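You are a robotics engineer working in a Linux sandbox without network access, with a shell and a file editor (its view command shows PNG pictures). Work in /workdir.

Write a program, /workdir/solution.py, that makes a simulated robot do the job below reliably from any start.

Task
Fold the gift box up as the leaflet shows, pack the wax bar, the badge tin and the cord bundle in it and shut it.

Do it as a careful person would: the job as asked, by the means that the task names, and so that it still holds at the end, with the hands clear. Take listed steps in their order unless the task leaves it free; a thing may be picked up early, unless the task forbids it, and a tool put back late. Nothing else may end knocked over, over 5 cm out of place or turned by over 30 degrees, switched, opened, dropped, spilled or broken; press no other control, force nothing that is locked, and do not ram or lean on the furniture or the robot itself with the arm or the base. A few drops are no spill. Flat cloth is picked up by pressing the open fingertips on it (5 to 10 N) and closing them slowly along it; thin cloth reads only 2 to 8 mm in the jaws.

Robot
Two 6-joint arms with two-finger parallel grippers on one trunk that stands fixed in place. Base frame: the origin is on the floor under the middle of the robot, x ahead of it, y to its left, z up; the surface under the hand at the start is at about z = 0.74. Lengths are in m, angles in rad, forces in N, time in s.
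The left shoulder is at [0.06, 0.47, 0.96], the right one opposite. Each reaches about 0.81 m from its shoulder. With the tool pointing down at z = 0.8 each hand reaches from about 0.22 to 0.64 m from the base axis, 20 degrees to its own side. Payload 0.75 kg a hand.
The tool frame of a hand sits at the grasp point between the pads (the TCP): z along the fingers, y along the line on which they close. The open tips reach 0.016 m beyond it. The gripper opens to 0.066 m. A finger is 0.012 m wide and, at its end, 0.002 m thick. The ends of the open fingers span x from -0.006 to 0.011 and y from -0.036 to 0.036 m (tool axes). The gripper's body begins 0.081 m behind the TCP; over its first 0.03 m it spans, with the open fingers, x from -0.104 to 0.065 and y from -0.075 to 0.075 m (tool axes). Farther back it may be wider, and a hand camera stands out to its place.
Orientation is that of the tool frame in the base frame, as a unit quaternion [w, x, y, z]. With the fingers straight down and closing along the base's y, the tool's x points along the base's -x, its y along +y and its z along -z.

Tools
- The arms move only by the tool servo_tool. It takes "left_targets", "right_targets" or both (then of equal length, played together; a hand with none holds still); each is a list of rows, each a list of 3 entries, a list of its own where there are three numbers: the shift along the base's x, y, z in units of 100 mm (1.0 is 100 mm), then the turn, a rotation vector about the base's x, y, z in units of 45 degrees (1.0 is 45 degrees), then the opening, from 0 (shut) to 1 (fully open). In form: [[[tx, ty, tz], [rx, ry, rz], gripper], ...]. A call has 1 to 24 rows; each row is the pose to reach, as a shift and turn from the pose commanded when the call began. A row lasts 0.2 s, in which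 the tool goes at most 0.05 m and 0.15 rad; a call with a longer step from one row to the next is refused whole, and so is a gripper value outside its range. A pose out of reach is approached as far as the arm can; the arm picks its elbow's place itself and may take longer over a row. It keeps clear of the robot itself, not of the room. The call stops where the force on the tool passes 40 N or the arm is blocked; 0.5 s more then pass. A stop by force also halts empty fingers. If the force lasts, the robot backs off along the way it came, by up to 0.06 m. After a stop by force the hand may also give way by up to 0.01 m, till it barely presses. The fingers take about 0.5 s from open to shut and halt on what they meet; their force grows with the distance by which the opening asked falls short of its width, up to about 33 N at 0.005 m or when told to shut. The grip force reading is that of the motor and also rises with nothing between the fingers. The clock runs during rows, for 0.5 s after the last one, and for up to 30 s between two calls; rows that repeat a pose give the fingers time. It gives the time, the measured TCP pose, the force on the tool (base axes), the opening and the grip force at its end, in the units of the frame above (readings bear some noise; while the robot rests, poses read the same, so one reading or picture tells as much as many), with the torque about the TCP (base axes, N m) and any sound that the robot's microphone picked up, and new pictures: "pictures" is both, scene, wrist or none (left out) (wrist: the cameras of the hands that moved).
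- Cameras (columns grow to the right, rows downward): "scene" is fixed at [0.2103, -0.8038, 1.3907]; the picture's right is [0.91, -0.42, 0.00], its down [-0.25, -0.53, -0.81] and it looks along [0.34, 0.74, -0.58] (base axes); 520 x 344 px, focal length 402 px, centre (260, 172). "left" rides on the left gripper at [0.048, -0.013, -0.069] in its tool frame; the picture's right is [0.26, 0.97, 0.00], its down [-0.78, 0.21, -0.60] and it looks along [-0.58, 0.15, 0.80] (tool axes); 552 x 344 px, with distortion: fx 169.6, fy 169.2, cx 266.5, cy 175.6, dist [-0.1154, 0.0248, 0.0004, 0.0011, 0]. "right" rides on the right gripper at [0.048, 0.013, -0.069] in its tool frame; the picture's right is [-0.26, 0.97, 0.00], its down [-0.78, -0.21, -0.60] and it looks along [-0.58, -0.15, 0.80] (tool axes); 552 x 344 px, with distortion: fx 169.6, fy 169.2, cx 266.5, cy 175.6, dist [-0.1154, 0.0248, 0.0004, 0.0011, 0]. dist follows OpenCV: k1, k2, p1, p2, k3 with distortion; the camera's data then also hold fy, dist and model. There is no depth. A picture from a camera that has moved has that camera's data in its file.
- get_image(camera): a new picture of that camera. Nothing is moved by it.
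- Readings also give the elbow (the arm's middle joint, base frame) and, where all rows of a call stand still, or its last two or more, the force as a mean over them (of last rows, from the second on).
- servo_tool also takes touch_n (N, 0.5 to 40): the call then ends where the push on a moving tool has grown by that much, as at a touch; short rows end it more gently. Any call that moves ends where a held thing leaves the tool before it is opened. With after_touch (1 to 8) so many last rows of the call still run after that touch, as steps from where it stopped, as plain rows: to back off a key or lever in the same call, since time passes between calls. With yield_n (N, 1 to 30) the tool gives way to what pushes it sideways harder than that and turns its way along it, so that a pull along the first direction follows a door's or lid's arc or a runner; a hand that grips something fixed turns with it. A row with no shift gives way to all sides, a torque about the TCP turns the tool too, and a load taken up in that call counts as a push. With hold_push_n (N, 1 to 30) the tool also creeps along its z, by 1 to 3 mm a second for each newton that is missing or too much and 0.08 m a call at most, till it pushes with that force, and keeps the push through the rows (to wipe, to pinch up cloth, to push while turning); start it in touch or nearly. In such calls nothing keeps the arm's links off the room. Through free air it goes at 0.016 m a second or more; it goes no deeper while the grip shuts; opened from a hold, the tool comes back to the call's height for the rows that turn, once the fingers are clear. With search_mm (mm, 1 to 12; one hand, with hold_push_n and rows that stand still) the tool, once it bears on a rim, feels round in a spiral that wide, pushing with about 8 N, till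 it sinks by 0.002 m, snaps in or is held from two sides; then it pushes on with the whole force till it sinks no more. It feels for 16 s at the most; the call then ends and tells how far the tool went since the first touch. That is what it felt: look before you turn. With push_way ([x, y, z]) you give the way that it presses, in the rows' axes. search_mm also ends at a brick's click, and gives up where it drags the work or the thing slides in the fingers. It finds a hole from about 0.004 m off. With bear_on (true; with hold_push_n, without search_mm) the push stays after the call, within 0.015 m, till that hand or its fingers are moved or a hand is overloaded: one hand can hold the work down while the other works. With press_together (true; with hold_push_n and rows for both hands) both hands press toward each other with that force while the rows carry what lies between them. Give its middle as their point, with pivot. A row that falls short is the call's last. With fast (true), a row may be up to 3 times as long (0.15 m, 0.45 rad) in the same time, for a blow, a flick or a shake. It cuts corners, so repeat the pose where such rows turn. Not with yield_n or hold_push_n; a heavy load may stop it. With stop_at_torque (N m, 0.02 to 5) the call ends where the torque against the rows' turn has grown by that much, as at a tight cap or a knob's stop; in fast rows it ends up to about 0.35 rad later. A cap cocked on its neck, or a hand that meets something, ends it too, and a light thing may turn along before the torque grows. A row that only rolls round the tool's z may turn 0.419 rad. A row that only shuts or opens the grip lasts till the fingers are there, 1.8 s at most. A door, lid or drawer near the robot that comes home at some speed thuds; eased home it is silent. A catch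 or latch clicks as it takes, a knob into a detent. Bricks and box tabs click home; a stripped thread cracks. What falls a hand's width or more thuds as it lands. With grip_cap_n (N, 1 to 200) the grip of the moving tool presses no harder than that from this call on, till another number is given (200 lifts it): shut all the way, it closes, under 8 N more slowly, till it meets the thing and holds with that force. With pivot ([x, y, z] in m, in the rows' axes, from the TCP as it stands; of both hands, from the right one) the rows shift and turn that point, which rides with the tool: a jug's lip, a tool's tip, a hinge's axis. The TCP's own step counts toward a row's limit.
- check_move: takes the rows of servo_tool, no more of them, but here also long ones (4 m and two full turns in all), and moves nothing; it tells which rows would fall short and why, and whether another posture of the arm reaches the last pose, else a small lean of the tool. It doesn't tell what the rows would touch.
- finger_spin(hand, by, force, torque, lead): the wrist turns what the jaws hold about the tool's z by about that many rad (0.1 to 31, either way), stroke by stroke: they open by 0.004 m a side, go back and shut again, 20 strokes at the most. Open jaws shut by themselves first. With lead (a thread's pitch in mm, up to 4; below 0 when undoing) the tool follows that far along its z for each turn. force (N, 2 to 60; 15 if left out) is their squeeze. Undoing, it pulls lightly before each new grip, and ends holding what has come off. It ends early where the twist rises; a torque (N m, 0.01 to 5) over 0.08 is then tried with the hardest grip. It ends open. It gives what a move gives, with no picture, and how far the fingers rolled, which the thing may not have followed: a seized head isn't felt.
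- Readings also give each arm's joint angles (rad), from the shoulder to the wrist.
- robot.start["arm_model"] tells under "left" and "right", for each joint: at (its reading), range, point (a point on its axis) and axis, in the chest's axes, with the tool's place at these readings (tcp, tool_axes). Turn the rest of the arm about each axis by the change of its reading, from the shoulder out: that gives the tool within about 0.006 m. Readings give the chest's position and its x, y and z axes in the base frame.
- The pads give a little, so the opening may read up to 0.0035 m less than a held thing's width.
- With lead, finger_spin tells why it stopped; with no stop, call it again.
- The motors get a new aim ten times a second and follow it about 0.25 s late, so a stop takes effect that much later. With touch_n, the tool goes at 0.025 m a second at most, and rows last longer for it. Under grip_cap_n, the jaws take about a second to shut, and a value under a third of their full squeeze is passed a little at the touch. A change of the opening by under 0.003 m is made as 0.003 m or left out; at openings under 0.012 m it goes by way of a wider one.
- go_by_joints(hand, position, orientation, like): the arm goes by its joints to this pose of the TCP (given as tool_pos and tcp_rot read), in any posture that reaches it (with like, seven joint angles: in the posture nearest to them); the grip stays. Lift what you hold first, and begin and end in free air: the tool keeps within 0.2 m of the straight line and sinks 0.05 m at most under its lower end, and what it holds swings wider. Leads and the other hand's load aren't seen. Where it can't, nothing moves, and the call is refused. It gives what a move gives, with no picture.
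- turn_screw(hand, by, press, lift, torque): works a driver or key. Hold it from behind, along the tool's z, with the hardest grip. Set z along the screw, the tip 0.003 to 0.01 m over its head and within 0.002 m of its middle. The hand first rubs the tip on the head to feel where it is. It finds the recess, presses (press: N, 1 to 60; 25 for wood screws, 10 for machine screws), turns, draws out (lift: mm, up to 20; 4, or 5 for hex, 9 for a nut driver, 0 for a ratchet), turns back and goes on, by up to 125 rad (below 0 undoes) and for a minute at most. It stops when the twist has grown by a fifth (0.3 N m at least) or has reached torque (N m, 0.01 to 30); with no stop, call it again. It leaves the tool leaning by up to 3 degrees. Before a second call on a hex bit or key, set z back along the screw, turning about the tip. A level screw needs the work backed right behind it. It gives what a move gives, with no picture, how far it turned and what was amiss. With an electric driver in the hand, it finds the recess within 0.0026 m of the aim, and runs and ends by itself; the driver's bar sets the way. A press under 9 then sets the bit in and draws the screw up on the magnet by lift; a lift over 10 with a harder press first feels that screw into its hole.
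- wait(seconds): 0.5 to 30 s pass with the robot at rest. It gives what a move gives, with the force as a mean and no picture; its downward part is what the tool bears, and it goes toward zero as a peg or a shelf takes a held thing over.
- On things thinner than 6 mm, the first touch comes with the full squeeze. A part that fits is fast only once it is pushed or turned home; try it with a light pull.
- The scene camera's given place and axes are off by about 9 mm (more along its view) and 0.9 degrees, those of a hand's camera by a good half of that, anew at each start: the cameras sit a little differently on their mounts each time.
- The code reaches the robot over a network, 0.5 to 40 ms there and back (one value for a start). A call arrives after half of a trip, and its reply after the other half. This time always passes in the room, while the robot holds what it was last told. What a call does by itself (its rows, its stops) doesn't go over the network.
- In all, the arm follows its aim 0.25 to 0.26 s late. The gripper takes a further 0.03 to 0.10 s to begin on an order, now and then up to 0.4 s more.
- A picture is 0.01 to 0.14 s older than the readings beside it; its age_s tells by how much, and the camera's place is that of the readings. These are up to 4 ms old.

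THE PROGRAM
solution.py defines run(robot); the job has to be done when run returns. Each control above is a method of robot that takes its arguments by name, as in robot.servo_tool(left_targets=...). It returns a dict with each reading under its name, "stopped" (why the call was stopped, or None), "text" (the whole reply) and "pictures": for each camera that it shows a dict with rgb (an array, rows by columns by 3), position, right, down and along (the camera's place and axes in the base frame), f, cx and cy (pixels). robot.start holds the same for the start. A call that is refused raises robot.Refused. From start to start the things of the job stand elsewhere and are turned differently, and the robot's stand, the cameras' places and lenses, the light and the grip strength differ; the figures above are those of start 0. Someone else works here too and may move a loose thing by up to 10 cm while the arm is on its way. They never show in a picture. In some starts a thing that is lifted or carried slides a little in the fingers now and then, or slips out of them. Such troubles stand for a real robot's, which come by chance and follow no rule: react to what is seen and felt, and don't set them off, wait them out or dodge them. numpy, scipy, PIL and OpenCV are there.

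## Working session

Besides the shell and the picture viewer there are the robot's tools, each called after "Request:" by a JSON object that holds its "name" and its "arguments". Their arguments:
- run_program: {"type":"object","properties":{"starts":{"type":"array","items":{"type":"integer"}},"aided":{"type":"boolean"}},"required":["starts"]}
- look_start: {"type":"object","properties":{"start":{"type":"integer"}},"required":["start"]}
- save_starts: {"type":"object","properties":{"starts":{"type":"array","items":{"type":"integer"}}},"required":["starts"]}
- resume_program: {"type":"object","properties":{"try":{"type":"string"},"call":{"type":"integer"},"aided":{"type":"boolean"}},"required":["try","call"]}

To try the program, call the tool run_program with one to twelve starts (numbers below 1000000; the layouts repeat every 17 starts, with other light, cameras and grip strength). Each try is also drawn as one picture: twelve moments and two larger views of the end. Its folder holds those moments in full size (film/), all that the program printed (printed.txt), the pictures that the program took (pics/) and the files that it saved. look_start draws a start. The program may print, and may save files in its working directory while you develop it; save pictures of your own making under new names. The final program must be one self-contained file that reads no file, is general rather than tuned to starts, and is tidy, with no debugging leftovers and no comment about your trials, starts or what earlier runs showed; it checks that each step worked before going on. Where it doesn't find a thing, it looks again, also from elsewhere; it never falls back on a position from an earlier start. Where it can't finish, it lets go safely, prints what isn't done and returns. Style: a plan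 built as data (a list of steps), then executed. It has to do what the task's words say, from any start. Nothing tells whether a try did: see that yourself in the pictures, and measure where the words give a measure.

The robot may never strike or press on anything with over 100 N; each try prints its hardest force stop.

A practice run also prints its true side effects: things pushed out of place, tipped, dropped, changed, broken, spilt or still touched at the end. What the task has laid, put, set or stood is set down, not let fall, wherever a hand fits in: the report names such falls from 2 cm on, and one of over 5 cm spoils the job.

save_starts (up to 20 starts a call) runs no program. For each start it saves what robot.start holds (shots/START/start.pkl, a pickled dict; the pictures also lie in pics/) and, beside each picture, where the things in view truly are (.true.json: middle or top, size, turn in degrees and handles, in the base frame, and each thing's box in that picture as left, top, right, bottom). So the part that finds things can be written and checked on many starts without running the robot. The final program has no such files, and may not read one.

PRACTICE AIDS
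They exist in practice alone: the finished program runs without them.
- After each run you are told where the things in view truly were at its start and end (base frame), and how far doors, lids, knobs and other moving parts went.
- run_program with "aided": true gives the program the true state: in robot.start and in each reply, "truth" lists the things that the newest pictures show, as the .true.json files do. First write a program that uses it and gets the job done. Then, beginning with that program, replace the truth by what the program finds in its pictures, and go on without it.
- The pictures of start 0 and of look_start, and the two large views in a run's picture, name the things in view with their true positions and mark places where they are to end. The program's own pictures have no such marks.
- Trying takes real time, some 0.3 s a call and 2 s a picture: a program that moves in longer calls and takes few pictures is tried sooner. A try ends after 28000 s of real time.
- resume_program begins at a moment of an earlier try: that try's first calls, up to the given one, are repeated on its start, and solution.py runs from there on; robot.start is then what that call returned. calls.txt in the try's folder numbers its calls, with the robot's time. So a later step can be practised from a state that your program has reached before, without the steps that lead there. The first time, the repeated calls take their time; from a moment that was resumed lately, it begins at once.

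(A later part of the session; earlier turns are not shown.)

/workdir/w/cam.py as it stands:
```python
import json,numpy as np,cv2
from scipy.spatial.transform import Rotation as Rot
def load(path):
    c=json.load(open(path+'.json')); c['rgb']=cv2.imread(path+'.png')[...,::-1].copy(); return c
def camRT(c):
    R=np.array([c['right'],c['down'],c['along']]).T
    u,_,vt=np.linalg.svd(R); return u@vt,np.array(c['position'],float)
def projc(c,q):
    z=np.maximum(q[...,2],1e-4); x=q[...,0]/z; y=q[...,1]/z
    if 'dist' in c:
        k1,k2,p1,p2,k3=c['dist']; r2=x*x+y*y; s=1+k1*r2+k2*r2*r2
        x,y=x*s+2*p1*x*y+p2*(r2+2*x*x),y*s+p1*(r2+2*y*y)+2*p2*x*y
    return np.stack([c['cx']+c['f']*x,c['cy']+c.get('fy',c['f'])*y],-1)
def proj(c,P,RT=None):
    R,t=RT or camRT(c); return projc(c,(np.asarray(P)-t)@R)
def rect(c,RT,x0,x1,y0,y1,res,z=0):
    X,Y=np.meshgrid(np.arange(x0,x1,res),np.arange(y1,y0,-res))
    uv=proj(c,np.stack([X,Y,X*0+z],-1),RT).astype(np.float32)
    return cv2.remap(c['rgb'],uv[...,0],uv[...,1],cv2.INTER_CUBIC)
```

View /workdir/w/a.png

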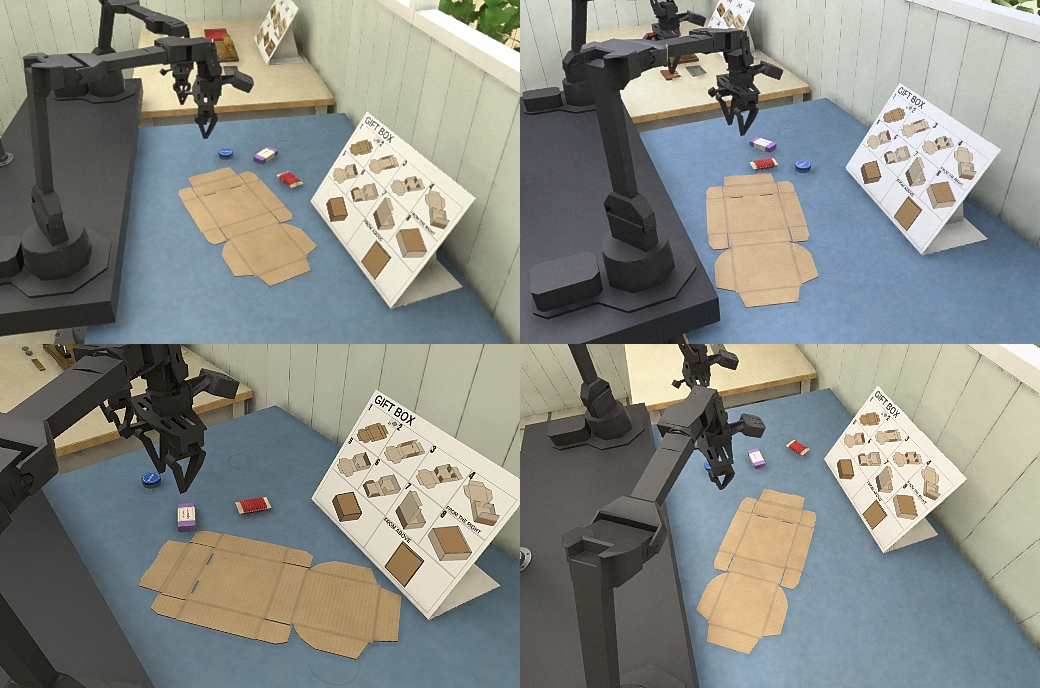

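```bash
cd /workdir; cat src/c_cam.py src/d_kin.py src/e_track.py src/e_zitems.py
```

```text
# ---------------------------------------------------------------- pictures

class Picture:
    """A camera picture with its lens, and the colour planes that the fits use."""

    def __init__(self, name, data, joints=None):
        self.name, self.joints = name, joints
        self.rgb = np.asarray(data['rgb'])
        self.size = vec(*self.rgb.shape[1::-1])
        self.focal = vec(data['f'], data.get('fy', data['f']))
        self.centre = vec(data['cx'], data['cy'])
        self.dist = vec(*data.get('dist', (0, 0, 0, 0, 0)))
        axes = orthonormal(np.array([data['right'], data['down'], data['along']], float).T)
        self.read_pose = pose(axes, 1000 * vec(*data['position']))
        smooth = cv2.GaussianBlur(self.rgb.astype(np.float32), (0, 0), 0.7) + 8
        self.value = smooth.max(2) - 8
        robot = smooth[(self.value > 15) & (self.value < max(60, np.percentile(self.value, 3)))]
        self.colour = smooth / np.median(robot / robot[:, 1:2], 0)  # white balance on the robot's grey
        red, blue = self.colour[..., 0], self.colour[..., 2]
        warmth = np.log(red / blue)
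        self.card = np.clip((warmth - 0.08) / 0.08, 0, 1) * (self.value > 35)
        self.table = np.clip((-warmth - 0.08) / 0.08, 0, 1) * (self.value > 35)
        self.bluish = blue - 0.72 * red

    def project(self, points):
        """Pixels of points given in the camera's frame."""
        xy = points[..., :2] / np.maximum(points[..., 2:], 1.0)
        x, y = xy[..., 0], xy[..., 1]
        k1, k2, p1, p2, k3 = self.dist
        r2 = x * x + y * y
        gain = 1 + r2 * (k1 + r2 * (k2 + r2 * k3))
        bent = np.stack([x * gain + 2 * p1 * x * y + p2 * (r2 + 2 * x * x),
                         y * gain + p1 * (r2 + 2 * y * y) + 2 * p2 * x * y], -1)
        return self.centre + self.focal * bent

    def rays(self, pixels):
        """Rays through pixels, in the camera's frame."""
        K = np.array([[self.focal[0], 0, self.centre[0]], [0, self.focal[1], self.centre[1]], [0, 0, 1]])
        flat = np.asarray(pixels, float).reshape(-1, 1, 2)
        stop = (cv2.TERM_CRITERIA_COUNT, 30, 0)
        xy = cv2.undistortPointsIter(flat, K, self.dist, None, None, stop)[:, 0]
        return np.c_[xy, np.ones(len(xy))]

    def shows(self, points, margin=3.0):
        """Which points, given in the camera's frame, lie in the field of view."""
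        pixels = self.project(points)
        ahead = np.linalg.norm(points[..., :2], axis=-1) < 3 * points[..., 2] - 30
        return ahead & np.all((pixels > margin) & (pixels < self.size - 1 - margin), -1)


def sample(plane, pixels, order=1):
    return map_coordinates(plane, [pixels[..., 1], pixels[..., 0]], order=order, mode='nearest')


def gauss_newton(residual, start, prior, spread, rounds=3, soft=0.6):
    """Robust least squares with a normal prior; gives the solution and its covariance."""
    x = np.array(start, float)
    for _ in range(rounds):
        r = residual(x)
        J = np.stack([(residual(x + 0.01 * e) - r) / 0.01 for e in np.eye(len(x))], 1)
        weight = 1 / (1 + (r / soft) ** 2)
        H = (J.T * weight) @ J + np.diag(1 / spread ** 2)
        x -= np.linalg.solve(H, (J.T * weight) @ r + (x - prior) / spread ** 2)
    return x, np.linalg.inv(H)


# ---------------------------------------------------------------- hand and eye

TIP = vec(2.5, 0, 16.0)


def nominal_mount(side):
    s = 1 if side == 'right' else -1
    axes = np.array([[-0.256 * s, 0.9666, 0], [-0.775, -0.2055 * s, -0.598], [-0.578, -0.1535 * s, 0.802]])
    return pose(orthonormal(axes.T), (48.0, 12.6 * s, -69.5))


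def finger_outline(width):
    """Points on the fingertips' outline as the hand camera sees it, and their tangents (tool frame)."""
    near, far = vec(7.3, 0, 16), vec(-2.3, 0, 16)
    strut, pad = vec(0.209, 0.413, -1), vec(-0.346, 0.091, -1)
    lines = [(near + 2.2 * Y, strut, np.arange(3, 26, 2.0), 1),
             (near, far - near, vec(0.25, 0.4, 0.6, 0.75), -1),
             (far, pad, np.arange(3, 36, 3.0), -1)]
    points = np.vstack([start + np.outer(ts, way) for start, way, ts, _ in lines]) + width / 2 * Y
    tangents = np.vstack([np.tile(sign * way, (len(ts), 1)) for _, way, ts, sign in lines])
    return np.vstack([points, points * (1, -1, 1)]), unit(np.vstack([tangents, tangents * (-1, 1, -1)]))


def fit_mount(side, shots):
    """The camera's pose in the tool frame, from (picture, opening) pairs that show the fingertips."""
    nominal = nominal_mount(side)

    def mount(x):
        return pose(rot(x[:3]) @ nominal[:3, :3], nominal[:3, 3] + x[3:])

    def look(x, picture, width):
        points, tangents = finger_outline(width)
        back = inv(mount(x))
        uv = picture.project(apply(back, points))
        way = unit(picture.project(apply(back, points + 0.1 * tangents)) - uv)
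        return uv, way[:, ::-1] * (1, -1)

    x = np.zeros(6)
    for reach in (24, 16, 10, 6, 4, 2):
        offsets = np.arange(-reach, reach + 0.01, 0.25)
        found = []
        for picture, width in shots:
            uv, normal = look(x, picture, width)
            n = normal[:, None]
            grid = uv[:, None] + n * offsets[:, None]
            inside, outside = sample(picture.value, grid - n), sample(picture.value, grid + n)
            score = (outside - inside) * (sample(picture.value, grid - 2.5 * n) < 90)
            found.append((uv + normal * offsets[score.argmax(1), None], normal, score.max(1) > 15))

        def residual(x):
            return np.concatenate([np.sum((look(x, *shot)[0] - uv) * normal, 1)[good] / 0.3
                                   for shot, (uv, normal, good) in zip(shots, found)])

        x, _ = gauss_newton(residual, x, np.zeros(6), vec(0.5, 0.5, 0.5, 4, 4, 5), soft=max(reach / 1.5, 1.5))
    fitted = np.sum(abs(residual(x)) < 3) / sum(len(good) for _, _, good in found)
    return mount(x), fitted


# ---------------------------------------------------------------- arm kinematics

UPPER_ARM, ELBOW_OFFSET, FOREARM, HAND = 305.8, 11.23, 300.0, 199.7
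JOINT_RANGE = np.degrees([[-3.05, 3.05], [-1.815, 1.2217], [0.035, 3.1], [-3.05, 3.05], [-1.83, 2.199], [-3.05, 3.05]])

STIFFNESS = vec(250, 330, 250, 60, 65, 40)  # N m / rad
FRICTION = vec(0.23, 0.67, 0.48, 0.17, 0.13, 0.31)  # by so much a moving joint trails its command
SAG = np.array([[0, 0, 0], [0.86, 0.6, 0.2], [0, 0.57, 0], [0, 0, 0.41], [0, 0, 0.36], [0, 0, 0]])  # per level link


def shoulder_of(side):
    return vec(60, 470 if side == 'left' else -470, 960)


def joints_for(side, tool, near=None):
    """Joint angles for a tool pose (the wrist posture nearest to `near`), or None out of reach."""
    wrist = tool[:3, 3] - HAND * tool[:3, 2] - shoulder_of(side)
    distance = np.linalg.norm(wrist)
    if distance >= UPPER_ARM + FOREARM:
        return None
    bend = np.degrees(np.arccos((distance ** 2 - UPPER_ARM ** 2 - FOREARM ** 2) / (2 * UPPER_ARM * FOREARM)))
    inner = np.degrees(np.arcsin(FOREARM * np.sin(np.radians(bend)) / distance))
    q1 = np.degrees(np.arctan2(wrist[1], wrist[0]))
    q2 = np.degrees(np.arccos(wrist[2] / distance)) - inner - ELBOW_OFFSET
    q3 = bend + ELBOW_OFFSET
    R = (rot(Z, q1) @ rot(Y, q2 + q3)).T @ tool[:3, :3]
    q4, q5, q6 = np.degrees([np.arctan2(R[1, 2], R[0, 2]), np.arccos(np.clip(R[2, 2], -1, 1)),
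                             np.arctan2(R[2, 1], -R[2, 0])])
    s = -1 if side == 'left' else 1
    options = [vec(s * q1, q2, q3, s * q4, q5, s * q6), vec(s * q1, q2, q3, s * q4 + 180, -q5, s * q6 + 180)]
    if near is None:
        return options[0]
    options = [near + wrap(q - near) for q in options]
    return min(options, key=lambda q: np.abs(q - near).sum())


def joint_margin(q):
    return -90.0 if q is None else np.min(np.minimum(q - JOINT_RANGE[:, 0], JOINT_RANGE[:, 1] - q))


def arm_links(side, q):
    """At these joint angles: each joint's axis, a point on each axis, and the tool's pose."""
    s = -1 if side == 'left' else 1
    swing = rot(Z, s * q[0])
    forearm = swing @ rot(Y, q[1] + q[2])
    bent = forearm @ rot(Z, s * q[3]) @ rot(Y, q[4])
    shoulder = shoulder_of(side)
    elbow = shoulder + UPPER_ARM * (swing @ rot(Y, q[1] + ELBOW_OFFSET))[:, 2]
    wrist = elbow + FOREARM * forearm[:, 2]
    axes = np.array([s * Z, swing[:, 1], swing[:, 1], s * forearm[:, 2], bent[:, 1], s * bent[:, 2]])
    points = np.array([shoulder, shoulder, elbow, wrist, wrist, wrist])
    return axes, points, pose(bent @ rot(Z, s * q[5]), wrist + HAND * bent[:, 2])


def tool_at(side, q):
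    return arm_links(side, q)[2]


def give(side, q, push):
    """How far the joints give way under the arm's weight and a push of the fingertips (N)."""
    axes, points, tool = arm_links(side, q)
    links = unit(np.array([points[2] - points[1], points[3] - points[2], tool[:3, 2]]))
    sag = np.sum(SAG * (axes @ np.cross(links, -Z).T), 1)
    torque = np.sum(axes * np.cross((apply(tool, TIP) - points) / 1000, push), 1)
    return sag - np.degrees(torque / STIFFNESS)
# ---------------------------------------------------------------- tracking the box

class Outline:
    """Where a camera (posed in the box frame) should see card against the bare table."""

    def __init__(self, picture, camera, angles, chosen=slice(None)):
        poses = panel_poses(angles)
        stack = np.array(list(poses.values()))[EDGE_PANEL[chosen]]
        R, eye, back = stack[:, :3, :3], camera[:3, 3], inv(camera)
        middle = np.einsum('nij,nj->ni', R, EDGE_POINT[chosen]) + stack[:, :3, 3]
        outward = np.einsum('nij,nj->ni', R, EDGE_NORMAL[chosen])
        tangent = np.cross(R[:, :, 2], outward)
        across = unit(np.cross(tangent, middle - eye))
        across *= np.where(np.sum(across * outward, 1) < 0, -1, 1)[:, None]
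        face = R[:, :, 2] * np.sign(np.sum(across * R[:, :, 2], 1))[:, None]
        self.points = middle + CARD / 2 * np.where(EDGE_CREASED[chosen, None], across, face)
        self.moves = EDGE_MOVES[chosen]
        self.picture, self.back, self.poses = picture, back, poses
        self.pixels = self.project(self.points)
        way = unit(self.project(self.points + 0.1 * tangent) - self.pixels)
        self.normal = way[:, ::-1] * (1, -1)
        self.normal *= np.sign(np.sum(self.normal * (self.project(self.points + across) - self.pixels), 1))[:, None]
        pixel = np.linalg.norm(middle - eye, axis=1, keepdims=True) / picture.focal[0]
        self.free = picture.shows(apply(back, self.points), 4)
        for gap in (0.5 + 1.5 * pixel, 0.5 + 4 * pixel):
            self.free &= np.isinf(first_hit(poses, eye, self.points + across * gap))

    def project(self, points):
        return self.picture.project(apply(self.back, points))

    def agreement(self, gap=3.0):
        """For each point, from 1 (card inside and table outside) to -1 (the picture contradicts it)."""
        inside, outside = self.pixels - gap * self.normal, self.pixels + gap * self.normal
        card, table = self.picture.card, self.picture.table
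        wrong = np.maximum(sample(table, inside), sample(card, outside))
        return self.free * (sample(card, inside) * sample(table, outside) - wrong)

    def match(self, reach):
        """How far along its normal each point's edge lies in the picture, and where one was found."""
        offsets = np.arange(-np.max(reach), np.max(reach) + 0.01, 0.5)
        n = self.normal[:, None]
        grid = self.pixels[:, None] + n * offsets[:, None]
        picture = self.picture
        step = sample(picture.bluish, grid + n) - sample(picture.bluish, grid - n)
        score = step * (sample(picture.card, grid - 3 * n) > 0.5) * (sample(picture.table, grid + 3 * n) > 0.5)
        score *= abs(offsets) <= np.reshape(reach, (-1, 1))
        best = np.argmax(score * (1 - 0.4 * abs(offsets) / offsets[-1]), 1)
        near = np.maximum(score - 0.6 * score.max(1, keepdims=True), 0) * (abs(offsets - offsets[best, None]) < 1.6)
        return near @ offsets / np.maximum(near.sum(1), 1e-6), self.free & (score.max(1) > 8) & (near.sum(1) > 0)

    def slopes(self):
        """Pixels along the normals for a turn and a shift of the whole box, and for a turn of each crease."""
        pull = np.stack([np.sum((self.project(self.points + 0.01 * e) - self.pixels) * self.normal, 1) / 0.01
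                         for e in np.eye(3)], 1)
        columns = []
        for name in CREASES:
            panel, T = PANELS[name], self.poses[name]
            columns.append(np.cross(self.points - apply(T, panel.point), pull) @ (T[:3, :3] @ panel.axis))
        return np.hstack([np.radians(np.cross(self.points, pull)), pull, np.radians(np.array(columns).T) * self.moves])


class Estimate:
    """A Kalman filter over the box's place, its creases, and the errors of the joints and cameras."""

    JOINTS = {'left': slice(4, 10), 'right': slice(10, 16)}
    CAMERAS = {'scene': slice(16, 22), 'left': slice(22, 28), 'right': slice(28, 34)}
    FOLDS = slice(34, None)
    JITTER = vec(0.15, 0.15, 0.15, 0.5, 0.5, 0.5)

    def __init__(self, mounts):
        self.mounts = mounts
        self.x = np.r_[0, 0, 0, TABLE_Z, np.zeros(30 + len(CREASES))]
        joints, hand = (0.3, 0.5, 0.5, 1.5, 1.8, 1.8), (0.4, 0.4, 0.4, 0.3, 0.3, 0.3)
        spread = np.r_[20, 20, 5, 1.5, joints, joints, 0.7, 0.7, 0.7, 7, 7, 7, hand, hand, [0.1] * len(CREASES)]
        self.P = np.diag(spread ** 2)

    @property
    def box(self):
        return flat_pose(*self.x[:4])

    @property
    def angles(self):
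        return dict(zip(CREASES, self.x[self.FOLDS]))

    def offsets(self, side):
        return self.x[self.JOINTS[side]]

    def spread(self, crease):
        i = self.FOLDS.start + CREASES.index(crease)
        return np.sqrt(self.P[i, i])

    def reset(self, i, value, spread):
        self.x[i] = value
        self.P[i, :] = self.P[:, i] = 0
        self.P[i, i] = spread ** 2

    def expect_box(self, box, shift, turn):
        for i, (value, spread) in enumerate(((box[0, 3], shift), (box[1, 3], shift), (yaw_of(box), turn))):
            self.reset(i, value, spread)

    def expect_crease(self, crease, angle, spread):
        self.reset(self.FOLDS.start + CREASES.index(crease), angle, spread)

    def camera(self, picture, x=None):
        """The true pose of the camera that took a picture."""
        x = self.x if x is None else x
        error = x[self.CAMERAS[picture.name]]
        if picture.name == 'scene':
            return pose(rot(error[:3]) @ picture.read_pose[:3, :3], picture.read_pose[:3, 3] + error[3:])
        tool = tool_at(picture.name, picture.joints + x[self.JOINTS[picture.name]])
        R = rot(error[:3])
        return tool @ pose(R, TIP - R @ TIP + error[3:]) @ self.mounts[picture.name]

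    def view(self, picture, u):
        """The camera's pose in the box frame; u is the state followed by this one picture's own error."""
        return inv(flat_pose(*u[:4])) @ self.camera(picture, u) @ pose(rot(u[-6:-3]), u[-3:])

    def outline(self, picture, u, chosen=slice(None)):
        return Outline(picture, self.view(picture, u), dict(zip(CREASES, u[self.FOLDS])), chosen)

    def slopes(self, picture, u, outline):
        """Pixels along the outline's normals for a change of each entry of u."""
        H = np.zeros((6 + len(CREASES), len(u)))
        H[6:, self.FOLDS.start:-6] = np.eye(len(CREASES))
        here = self.view(picture, u)
        used = np.r_[0:4, self.JOINTS.get(picture.name, slice(0, 0)), self.CAMERAS[picture.name], -6:0]
        for i in used:
            move = here @ inv(self.view(picture, u + 0.01 * np.eye(len(u))[i]))
            H[:6, i] = np.r_[rotvec(move), move[:3, 3]] / 0.01
        return outline.slopes() @ H

    def scan(self, picture, u, crease, spread):
        """The angle of a doubtful crease at which the outline agrees best with the picture."""
        i = self.FOLDS.start + CREASES.index(crease)
        chosen = EDGE_MOVES[:, CREASES.index(crease)]
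        angles = np.arange(max(u[i] - 4 * spread, 0), u[i] + 3 * spread, 2.0)
        scores = [self.outline(picture, u + (a - u[i]) * np.eye(len(u))[i], chosen).agreement().sum()
                  - 0.5 * ((a - u[i]) / spread) ** 2 for a in angles]
        return angles[np.argmax(scores)] if max(scores) > 3 else u[i]

    def fit(self, picture):
        """The state that explains a picture best, its covariance, and how many outline points agree and disagree."""
        prior = np.r_[self.x, np.zeros(6)]
        P = block_diag(self.P, np.diag(self.JITTER ** 2))
        known, u = np.linalg.inv(P), prior.copy()
        doubtful = [name for name in CREASES if self.spread(name) > 6]
        firm = ~EDGE_MOVES[:, [CREASES.index(name) for name in doubtful]].any(1)
        for turn, limit in enumerate((40, 26, 14, 7, 4, 5, 3, 2.5)):
            if turn == 5:
                for name in doubtful:
                    u[self.FOLDS.start + CREASES.index(name)] = self.scan(picture, u, name, self.spread(name))
            outline = self.outline(picture, u)
            J = self.slopes(picture, u, outline)
            reach = np.minimum(2.5 + 3.5 * np.sqrt(np.sum((J @ P) * J, 1)), limit)
            gaps, found = outline.match(reach)
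            found &= firm | (turn >= 5)
            J, gaps, step = J[found], gaps[found], np.zeros(len(u))
            for soft in (max(limit / 2, 1.0), max(limit / 4, 0.8), max(limit / 6, 0.6)):
                weight = 1 / (1 + ((gaps - J @ step) / soft) ** 2) / 1.2 ** 2
                information = known + (J.T * weight) @ J
                step = np.linalg.solve(information, (J.T * weight) @ gaps + known @ (prior - u))
            u += step
        agreement = self.outline(picture, u).agreement()
        surprise = (u - prior) @ known @ (u - prior)
        return u[:-6], np.linalg.inv(information)[:-6, :-6], np.sum(agreement > 0.5), np.sum(agreement < -0.5), surprise

    def update(self, picture):
        """Take a picture in if it shows the box about where it is thought to be."""
        x, P, right, wrong, surprise = self.fit(picture)
        if right < 20 or wrong > 0.25 * right or surprise > 80:
            return False
        self.x, self.P = x, P
        return True

    def search(self, pictures, shift, turn):
        """Places within so much of the expected one, best first, where the box would cover card and no table."""
        poses = np.array(list(panel_poses(self.angles).values()))[EDGE_PANEL[::8]]
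        points = np.einsum('nij,nj->ni', poses[:, :3, :3], (EDGE_POINT - 9 * EDGE_NORMAL)[::8]) + poses[:, :3, 3]
        steps = np.arange(-shift, shift + 1, 14.0)
        shifts = np.array([(dx, dy, 0) for dx in steps for dy in steps])
        views = [(p, inv(self.camera(p)), p.card - 1.5 * p.table) for p in pictures]
        found = []
        for yaw in self.x[2] + np.arange(-turn, turn + 1, 6.0):
            places = apply(flat_pose(*self.x[:2], yaw, self.x[3]), points) + shifts[:, None]
            score = np.zeros(len(shifts))
            for picture, back, plane in views:
                seen = apply(back, places)
                score += np.sum(sample(plane, picture.project(seen), 0) * picture.shows(seen, 0), 1)
            found.append((score.max(), *(self.x[:2] + shifts[score.argmax(), :2]), yaw))
        return [flat_pose(*place) for _, *place in sorted(found, reverse=True)[:4]]


# ---------------------------------------------------------------- the things to pack

def corners(xs, ys, zs):
    return [(x, y, z) for x in xs for y in ys for z in zs]


def ring(count):
    angles = np.arange(count) * 2 * np.pi / count
    return np.c_[np.cos(angles), np.sin(angles)]


class Item:
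    """A thing to pack, known by a colour; `hull` spans its part of that colour, with x along its length."""

    def __init__(self, name, length, width, hull, shows):
        self.name, self.length, self.width, self.hull, self.shows = name, length, width, np.array(hull, float), shows
        self.symmetry = 180 if length > width else 30

    def patch(self, picture, camera):
        """The pixels of the largest patch of this colour on the table, or None."""
        red, _, blue = np.moveaxis(np.log(picture.colour / picture.colour[..., 1:2]), -1, 0)
        cast = np.median((blue - red)[picture.table > 0.9]) if picture.table.max() > 0.9 else 0.35
        mask = self.shows(red, blue, cast) & (picture.value > 45)
        pixels = np.argwhere(cv2.morphologyEx(mask.astype(np.uint8), cv2.MORPH_OPEN, np.ones((2, 2))))[:, ::-1] - 0.5
        if len(pixels) < 12:
            return None
        rays = picture.rays(pixels) @ camera[:3, :3].T
        depth = (TABLE_Z + 15 - camera[2, 3]) / np.minimum(rays[:, 2], -1e-3)
        spots = (camera[:3, 3] + depth[:, None] * rays)[:, :2]
        on_table = np.all((spots > (170, -650)) & (spots < (800, 450)), 1)
        area = on_table * (depth / picture.focal[0]) ** 2
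        some = spots[::len(spots) // 200 + 1]
        near = np.linalg.norm(some[:, None] - spots, axis=2) < self.length
        chosen = near[np.argmax(near @ area)] & on_table
        if area[chosen].sum() < 150 or chosen.sum() < 12:
            return None
        return pixels[chosen], spots[chosen].mean(0)

    def locate(self, picture, camera, floor=TABLE_Z):
        """The thing's pose from one picture and by how many mm its outline misses."""
        patch = self.patch(picture, camera)
        if patch is None:
            return None, np.inf
        pixels, middle = patch
        ways = ring(24).T
        reach = np.max(pixels @ ways, 0) + 0.4
        pixel = np.linalg.norm(camera[:3, 3] - (*middle, floor)) / picture.focal[0]

        def residual(x):
            return np.max(picture.project(apply(inv(camera) @ flat_pose(*x, floor), self.hull)) @ ways, 0) - reach
        starts = [vec(*middle, yaw) for yaw in (0, 45, 90, 135)]
        fits = [gauss_newton(residual, x, x, vec(50, 50, 90), 6, 3.0)[0] for x in starts]
        best = min(fits, key=lambda x: np.abs(residual(x)).mean())
        return flat_pose(*best, floor), np.abs(residual(best)).mean() * pixel


BAR = Item('wax bar', 85, 40, corners((-42.5, 42.5), (-20, 20), (0, 19)),
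           lambda red, blue, cast: (red > 0.02) & (blue > 0.22))
TIN = Item('badge tin', 50, 50, [(*(25 * way), z) for way in ring(24) for z in (12, 19)],
           lambda red, blue, cast: (red < -0.1) & (blue - red > cast + 0.14))
CORD = Item('cord bundle', 80, 45, corners((-28, 28), (-22.5, 22.5), (6, 12)) + corners((-28, 28), (-17, 17), (1, 17)),
            lambda red, blue, cast: red > 0.45)
ITEMS = (BAR, TIN, CORD)
```

```bash
cd /workdir; cat src/f_arm.py exp/devkit.py exp/f2.py
```

```text
# ---------------------------------------------------------------- moving an arm

OPEN = 65.9
NO_PUSH = np.zeros(3)
Stop = namedtuple('Stop', 'pose opening push', defaults=(None, None, None))  # None: stays as it is


class Trouble(Exception):
    """A step did not go as it should."""


def grip_pose(point, toward, lean=0.0, roll=0.0, ahead=0.0):
    """The tool with its fingertips at a point and its body leaning `toward` a level direction.

    With roll 0 or 180 the jaws close along that direction, and the point lies so far `ahead` of their middle.
    """
    toward = unit(vec(toward[0], toward[1], 0))
    tilt = rot(np.cross(Z, toward), lean)
    R = tilt @ rot(Z, roll) @ np.array([np.cross(Z, toward), toward, -Z]).T
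    return pose(R, vec(*point) - ahead * tilt @ toward - R @ TIP)


def tip_of(tool):
    return apply(tool, TIP)


def raised(tool, height):
    return pose(p=height * Z) @ tool


def ease(side, poses):
    """How far (degrees) a run of tool poses stays from the joints' limits and from a stretched wrist."""
    qs = [joints_for(side, tool) for tool in poses]
    if any(q is None for q in qs) or np.abs(np.diff(qs, axis=0)).max(initial=0) > 180:
        return -90.0
    return min(min(joint_margin(q), q[4] - 8) for q in qs)


class Arm:
    """Moves one hand to true poses: allows for the joints' reading errors, sag and friction."""

    def __init__(self, robot, side):
        self.robot, self.side = robot, side
        self.estimate = None
        self.read(robot.start)
        self.aim_joints, self.aim_opening = self.joints, self.opening
        self.push, self.trim, self.heading = NO_PUSH, np.zeros(6), np.zeros(6)
        self.friction = 0.75 * FRICTION
        self.sent, self.laden = None, False

    def read(self, reply):
        q = np.degrees(np.delete(reply[self.side + '_joint angles'], 2))
        finer = joints_for(self.side, pose(tool_at(self.side, q)[:3, :3], 1000 * vec(*reply[self.side + '_tool_pos'])), q)
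        self.joints = q if finer is None or np.abs(finer - q).max() > 0.5 else finer
        self.opening = 1000 * reply[self.side + '_gripper_width']
        self.grip = reply[self.side + '_grip_force']
        self.force, self.moment = vec(*reply[self.side + '_ft_force']), vec(*reply[self.side + '_moment'])

    @property
    def offsets(self):
        return self.estimate.offsets(self.side)

    @property
    def tool(self):
        return tool_at(self.side, self.joints + self.offsets)

    @property
    def aim(self):
        return tool_at(self.side, self.aim_joints + self.offsets)

    def synchronise(self):
        """Give the arm a command that is known exactly, where it stands."""
        self.sent = tool_at(self.side, self.aim_joints - give(self.side, self.aim_joints, NO_PUSH))
        x, y, z, w = Rotation.from_matrix(self.sent[:3, :3]).as_quat()
        self.read(self.robot.go_by_joints(hand=self.side, position=list(self.sent[:3, 3] / 1000), orientation=[w, x, y, z]))
        self.exact = True

    def play(self, rows, pictures, options):
        """One call with rows of (joints, opening, push); gives the reply and how many rows were played."""
        targets = []
        for q, opening, push in rows:
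            self.heading = np.clip(self.heading + (q - self.aim_joints) / 0.15, -1, 1)
            self.aim_joints, self.aim_opening, self.push = q, opening, push
            command = tool_at(self.side, q + self.trim - give(self.side, q, push) + self.friction * self.heading)
            shift, turn = (command - self.sent)[:3, 3], rotvec(command @ inv(self.sent))
            targets.append([list(shift / 100), list(turn / 45), float(np.clip(opening / OPEN, 0, 1))])
        reply = self.robot.servo_tool(**{self.side + '_targets': targets}, pictures=pictures, **options)
        self.sent = command
        self.read(reply)
        if not reply['stopped'] and not re.search('out of reach|fell short|falls short', reply['text']):
            return reply, len(rows)
        self.aim_joints, self.aim_opening, self.push = self.joints, self.opening, NO_PUSH
        self.heading, self.exact = np.zeros(6), False
        self.sent = tool_at(self.side, self.joints)
        row = re.search(r'stopped in row (\d+)', reply['text'])
        if row and 'held thing left' in reply['text'] and not self.laden:
            return reply, int(row.group(1))
        raise Trouble(f"the {self.side} arm halted: {reply['stopped'] or 'out of reach'}")

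    def send(self, rows, pictures='none', **options):
        reply, done = self.play(rows[:24], pictures, options)
        if done == len(rows):
            return reply
        if done < min(len(rows), 24):
            q, opening, push = rows[done]
            rows = self.rows([Stop(tool_at(self.side, q + self.offsets), opening, push)], 10, 3) + rows[done + 1:]
            done = 0
        return self.send(rows[done:], pictures, **options)

    def rows(self, stops, speed, turn):
        rows, q = [], self.aim_joints + self.offsets
        last = Stop(self.aim, self.aim_opening, self.push)
        for stop in stops:
            stop = Stop(*(old if new is None else new for old, new in zip(last, stop)))
            count = int(max(np.linalg.norm(tip_of(stop.pose) - tip_of(last.pose)) / speed,
                            np.linalg.norm(rotvec(stop.pose @ inv(last.pose))) / turn,
                            np.linalg.norm(stop.push - last.push) / 10)) + 1
            for t in np.arange(1, count + 1) / count:
                q = joints_for(self.side, blend(last.pose, stop.pose, t, TIP), q)
                if joint_margin(q) < -2:
                    raise Trouble(f'a pose is out of the {self.side} arm\'s reach')
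                rows.append((q - self.offsets, (1 - t) * last.opening + t * stop.opening, (1 - t) * last.push + t * stop.push))
            last = stop
        return rows

    def follow(self, *stops, speed=25.0, turn=5.5, **options):
        """Go through the stops; speed (mm) and turn (degrees) are for each fifth of a second."""
        return self.send(self.rows(stops, speed, turn), **options)

    def travel(self, target, opening=None, height=90.0):
        """Go to a pose with the fingertips at least so high over the table on the way."""
        def up(tool):
            return raised(tool, max(TABLE_Z + height - tip_of(tool)[2], 0))

        start, end = up(self.aim), up(target)
        if tip_of(start)[2] > tip_of(self.aim)[2] + 1:
            self.follow(Stop(start, push=NO_PUSH))
        if not self.exact:
            self.synchronise()
        q0, q1 = self.aim_joints + self.offsets, joints_for(self.side, end)
        if joint_margin(q1) < -2:
            raise Trouble(f'a pose is out of the {self.side} arm\'s reach')
        stops, count = [], int(np.abs(q1 - q0).max() / 12) + 1
        for t in np.arange(1, count + 1) / count:
            tool = tool_at(self.side, q0 + t * (q1 - q0))
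            level = raised(tool, (1 - t) * tip_of(start)[2] + t * tip_of(end)[2] - tip_of(tool)[2])
            stops.append(Stop(level if joint_margin(joints_for(self.side, level, q0 + t * (q1 - q0))) > 0 else tool, opening))
        self.follow(*stops, Stop(target), speed=32, turn=6.2)
        self.learn()

    def learn(self):
        """In free air: put what the joints lag behind down to friction and to sag."""
        lag = np.clip(self.aim_joints - self.joints, -0.6, 0.6)
        self.friction = np.clip(self.friction + 0.3 * lag * self.heading, 0.2 * FRICTION, 1.5 * FRICTION)
        self.trim = 0.7 * self.trim + 0.3 * lag

    def approach(self, above, target, within=1.2):
        """Come down to a pose in free air; what the joints miss it by is allowed for in another run-up."""
        for _ in range(4):
            self.follow(Stop(above, push=NO_PUSH), Stop(target), speed=10)
            if np.linalg.norm(tip_of(self.tool) - tip_of(target)) < within:
                return
            self.trim = np.clip(self.trim + 0.8 * (self.aim_joints - self.joints), -1.2, 1.2)

    def bear(self, force):
        """Bring the downward push of the resting fingertips to so many newtons."""
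        for _ in range(4):
            missing = force - self.force[2]
            if abs(missing) < 3:
                return
            self.follow(Stop(push=self.push - 0.8 * np.clip(missing, -10, 10) * Z))
        if self.force[2] < 0.5 * force:
            raise Trouble(f'the {self.side} hand found nothing to press on')

    def press(self, target, force):
        self.follow(Stop(target), Stop(push=-force * Z), speed=4)
        self.bear(force)

    def wait(self, seconds):
        self.read(self.robot.wait(seconds=seconds))

    def pictures(self, which='wrist'):
        reply = self.follow(Stop(), pictures=which)
        return [Picture(name, data, self.joints) for name, data in reply['pictures'].items()]
import pickle,signal,sys,copy,traceback,time
np.set_printoptions(precision=1,suppress=True,linewidth=220)
def _too_long(*a): raise TimeoutError('watchdog')
SH={'back wall':'back','right back ear':'back ear+','left back ear':'back ear-','lid':'lid','right side':'side+','left side':'side-','right lid wing':'wing+','left lid wing':'wing-','front wall':'front','right front ear':'front ear+','left front ear':'front ear-','wall top':'rim','inner wall':'inner','lid flap':'flap'}
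AB=lambda n: n.replace('front ear','fe').replace('back ear','be').replace('side','s').replace('wing','w')
class Spy:
    def __init__(s,r,n=0): s.r=r; s.start=r.start; s.n=n; s.ang={}; s.T={}; s.Bt=None; s.t=0; s.last={}; s.note(r.start); s.Refused=getattr(r,'Refused',Exception)
    def note(s,r):
        s.last=r; s.t=r.get('t',s.t); T={t['name']:t for t in r.get('truth',[])}; s.T.update(T)
        s.ang.update({SH[n[9:]]:t['now'] for n,t in T.items() if n[9:] in SH})
        if 'gift box' in T: b=T['gift box']; s.Bt=flat_pose(b['centre'][0]*1e3,b['centre'][1]*1e3,b['yaw']); s.tilt=b['tilt']; s.bz=b['centre'][2]*1e3-741.5
    def __getattr__(s,k):
        f=getattr(s.r,k)
        def g(**a):
            s.n+=1
            if s.n>3000: raise TimeoutError('too many calls')
            r=f(**a); s.note(r); return r
        return g
D=type('D',(),{})(); D.log=[]; D.verbose=1; D.fine=.9; D.shown={}; D.depth=0
def _truth():
    sp=D.spy
    if sp.Bt is None: return ''
    ch={n:a for n,a in sp.ang.items() if abs(a-D.shown.get(n,0))>D.fine}; D.shown.update(ch)
    return f"| {sp.Bt[0,3]:.0f},{sp.Bt[1,3]:.0f},{yaw_of(sp.Bt):.0f}"+(f" tilt{sp.tilt} z{sp.bz:.0f}" if sp.tilt or abs(sp.bz)>1.2 else '')+' '+' '.join(f"{AB(n)}={a:.{1 if D.fine<.5 else 0}f}" for n,a in ch.items())
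def _caller():
    f=sys._getframe(2); names=[]
    while f and not isinstance(f.f_locals.get('self',f.f_locals.get('j')),Job):
        names.append(f.f_code.co_name); f=f.f_back
    return (f"{f.f_code.co_name}." if f else '')+(names[-1] if names else '')
def _show(arm,tag):
    B=inv(arm.estimate.box); T=B@arm.tool; w=arm.opening; r=D.spy.last
    extra=[l[:90] for l in r.get('text','').split('\n') if l and not l.startswith(('t:','left_','right_','chest','truth','right joints','left joints','stops so far'))]
    e=apply(B,tip_of(arm.tool))-apply(B,tip_of(arm.aim)); F=B[:3,:3]@arm.force
    print(f"#{D.spy.n} {D.spy.t:.0f}s {tag} {arm.side[0]} [{' '.join('%.0f'%v for v in tip_of(T))}] L{np.degrees(np.arccos(min(1,-T[2,2]))):.0f} e[{' '.join('%.1f'%v for v in e)}] F[{' '.join('%.0f'%v for v in F)}]{(' M[%.2f %.2f]'%tuple((B[:3,:3]@arm.moment)[:2])) if D.fine<.5 else ''} w{w:.1f}/{arm.grip:.0f}",_truth(),*extra)
_send,_wait,_update=Arm.send,Arm.wait,Estimate.update
def send(self,*a,**k):
    tag=_caller(); D.depth+=1
    try: r=_send(self,*a,**k)
    except Trouble: D.depth==1 and _show(self,tag+' HALT'); raise
    finally: D.depth-=1
    if k.get('pictures','none')=='none' and not D.depth: _show(self,tag)
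    return r
def wait(self,seconds): _wait(self,seconds); _show(self,'wait')
def update(self,p):
    x0,P0=self.x.copy(),self.P.copy(); f=self.fit(p); keep=self.fit; self.fit=lambda p: f
    try: ok=_update(self,p)
    finally: del self.fit
    _keep(p,x0,P0,self)
    ang=' '.join(f"{AB(n)}={a:.0f}({D.spy.ang.get(n,0):.0f})" for n,a in self.angles.items() if abs(a-x0[34+CREASES.index(n)])>1 or abs(a-D.spy.ang.get(n,a))>3)
    err='' if D.spy.Bt is None else wrap(self.x[:3]-(*D.spy.Bt[:2,3],yaw_of(D.spy.Bt)))
    print(f"#{D.spy.n} look {p.name[0]} {f[2]}/{f[3]}/{f[4]:.0f}{'' if ok else ' REJECTED'} moved{wrap(self.x[:3]-x0[:3])} err{err} {ang}")
    return ok
def _keep(p,x0,P0,est):
    name=f'my_{D.spy.n:03d}_{p.name}.png'
    if not D.dry: cv2.imwrite(name,p.rgb[...,::-1])
    D.log.append(dict(n=D.spy.n,file=name,name=p.name,joints=p.joints,data={k:v for k,v in p._data.items() if k!='rgb'},x0=x0,P0=P0,x=est.x.copy(),P=est.P.copy(),mounts=est.mounts,ang=dict(D.spy.ang),Bt=D.spy.Bt,T=copy.deepcopy(D.spy.T)))
_pic=Picture.__init__
def pic_init(self,name,data,joints=None): _pic(self,name,data,joints); self._data=data
Arm.send,Arm.wait,Estimate.update,Picture.__init__=send,wait,update,pic_init
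_spot=Job.spot
def spot(self,item,pictures):
    m=_spot(self,item,pictures); t=D.spy.T.get(item.name); P=self.places.get(item.name)
    if pictures is not getattr(self,'first',None):
        for p in pictures: _keep(p,self.estimate.x.copy(),self.estimate.P.copy(),self.estimate)
    print(f"#{D.spy.n} spot {item.name[:3]} miss {m:.1f}",'' if P is None else f"at {P[0,3]:.0f},{P[1,3]:.0f},{wrap(yaw_of(P),180):.0f}",'' if not t else f"true {t['centre'][0]*1e3:.0f},{t['centre'][1]*1e3:.0f},{wrap(t['yaw'],180):.0f} z{t['centre'][2]*1e3:.0f} tilt{t['tilt']}")
    return m
Job.spot=spot
def snap(job,arm,which='both'):
    for p in arm.pictures(which): _keep(p,job.estimate.x.copy(),job.estimate.P.copy(),job.estimate)
    print(f'#{D.spy.n} snap',_truth())
def freeze(job):
    def flat(o):
        if isinstance(o,Arm): return ('ARM',o.side)
        if isinstance(o,dict): return {k:flat(v) for k,v in o.items()}
        if hasattr(o,'__dict__') and type(o).__name__ in globals(): return ('OBJ',type(o).__name__,flat(o.__dict__))
        if isinstance(o,list): return [flat(v) for v in o]
        return o
    return pickle.dumps(dict(job=flat({k:v for k,v in job.__dict__.items() if k not in('robot','arms','estimate','first')}),est=job.estimate.__dict__,
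        arms={s:{k:v for k,v in a.__dict__.items() if k not in('robot','estimate')} for s,a in job.arms.items()},n=D.spy.n,ang=D.spy.ang))
def thaw(state,robot):
    d=pickle.loads(state); job=Job.__new__(Job); job.robot=D.spy=Spy(robot,d['n']); D.spy.ang={**d['ang'],**D.spy.ang}; D.shown=dict(D.spy.ang)
    job.estimate=Estimate.__new__(Estimate); job.estimate.__dict__=d['est']; job.arms={}
    for s,v in d['arms'].items():
        a=job.arms[s]=Arm.__new__(Arm); a.__dict__=v; a.robot=job.robot; a.estimate=job.estimate
    def un(o):
        if isinstance(o,tuple) and o and isinstance(o[0],str) and o[0]=='ARM': return job.arms[o[1]]
        if isinstance(o,tuple) and o and isinstance(o[0],str) and o[0]=='OBJ': x=globals()[o[1]].__new__(globals()[o[1]]); x.__dict__=un(o[2]); return x
        if isinstance(o,dict): return {k:un(v) for k,v in o.items()}
        if isinstance(o,list): return [un(v) for v in o]
        return o
    job.__dict__.update(un(d['job'])); return job
def dev_run(robot,steps,real=3600):
    """steps: list of (name, function of the job)"""
    signal.signal(signal.SIGALRM,_too_long); signal.alarm(real); signal.signal(signal.SIGVTALRM,_too_long); signal.setitimer(signal.ITIMER_VIRTUAL,900)
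    import io,builtins; D.out=io.StringIO(); keep=sys.stdout
    if type(robot).__name__!='Fake': sys.stdout=D.out
    D.dry=type(robot).__name__=='Fake'; states={}; t0=time.time()
    if STATE: job=thaw(STATE,robot); steps=steps[[n for n,_ in steps].index(FROM):]
    else: D.spy=Spy(robot); job=Job(D.spy)
    if D.dry: robot.attach(job)
    try:
        for name,f in steps:
            states[name]=(D.spy.n,freeze(job)); print(f'== {name} at call {D.spy.n}'); f(job)
        states['END']=(D.spy.n,freeze(job))
    except Exception as e: print('FAILED',repr(e)[:150],[(f.name,f.lineno) for f in traceback.extract_tb(e.__traceback__)][1:])
    finally:
        signal.alarm(0)
        if not D.dry: pickle.dump(D.log,open('log.pkl','wb')); pickle.dump(states,open('states.pkl','wb'))
        print('END call',D.spy.n,f'real {time.time()-t0:.0f}s',' '.join(f"{AB(n)}={a:.0f}" for n,a in D.spy.ang.items()))
        sys.stdout=keep
        if not D.dry: open('log.txt','w').write(D.out.getvalue()); print(''.join(D.out.getvalue().splitlines(True)[-2:]))
STEPS=[('find',lambda j:(j.find_box(),j.find_items())),('park',lambda j:j.park(j.left)),
 ('side1',lambda j:j.fold('side'+j.near,70)),
 ('side2',lambda j:j.fold('side'+j.far,70,150,165)),
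 ('clear',lambda j:j.clear_away()),
 ('middle',lambda j:j.bring_box(MIDDLE,20)),
 ('backears',lambda j:j.tuck_ears('back')),
 ('frontears',lambda j:j.tuck_ears('front')),
]
def run(robot): dev_run(robot,STEPS,3000)
```

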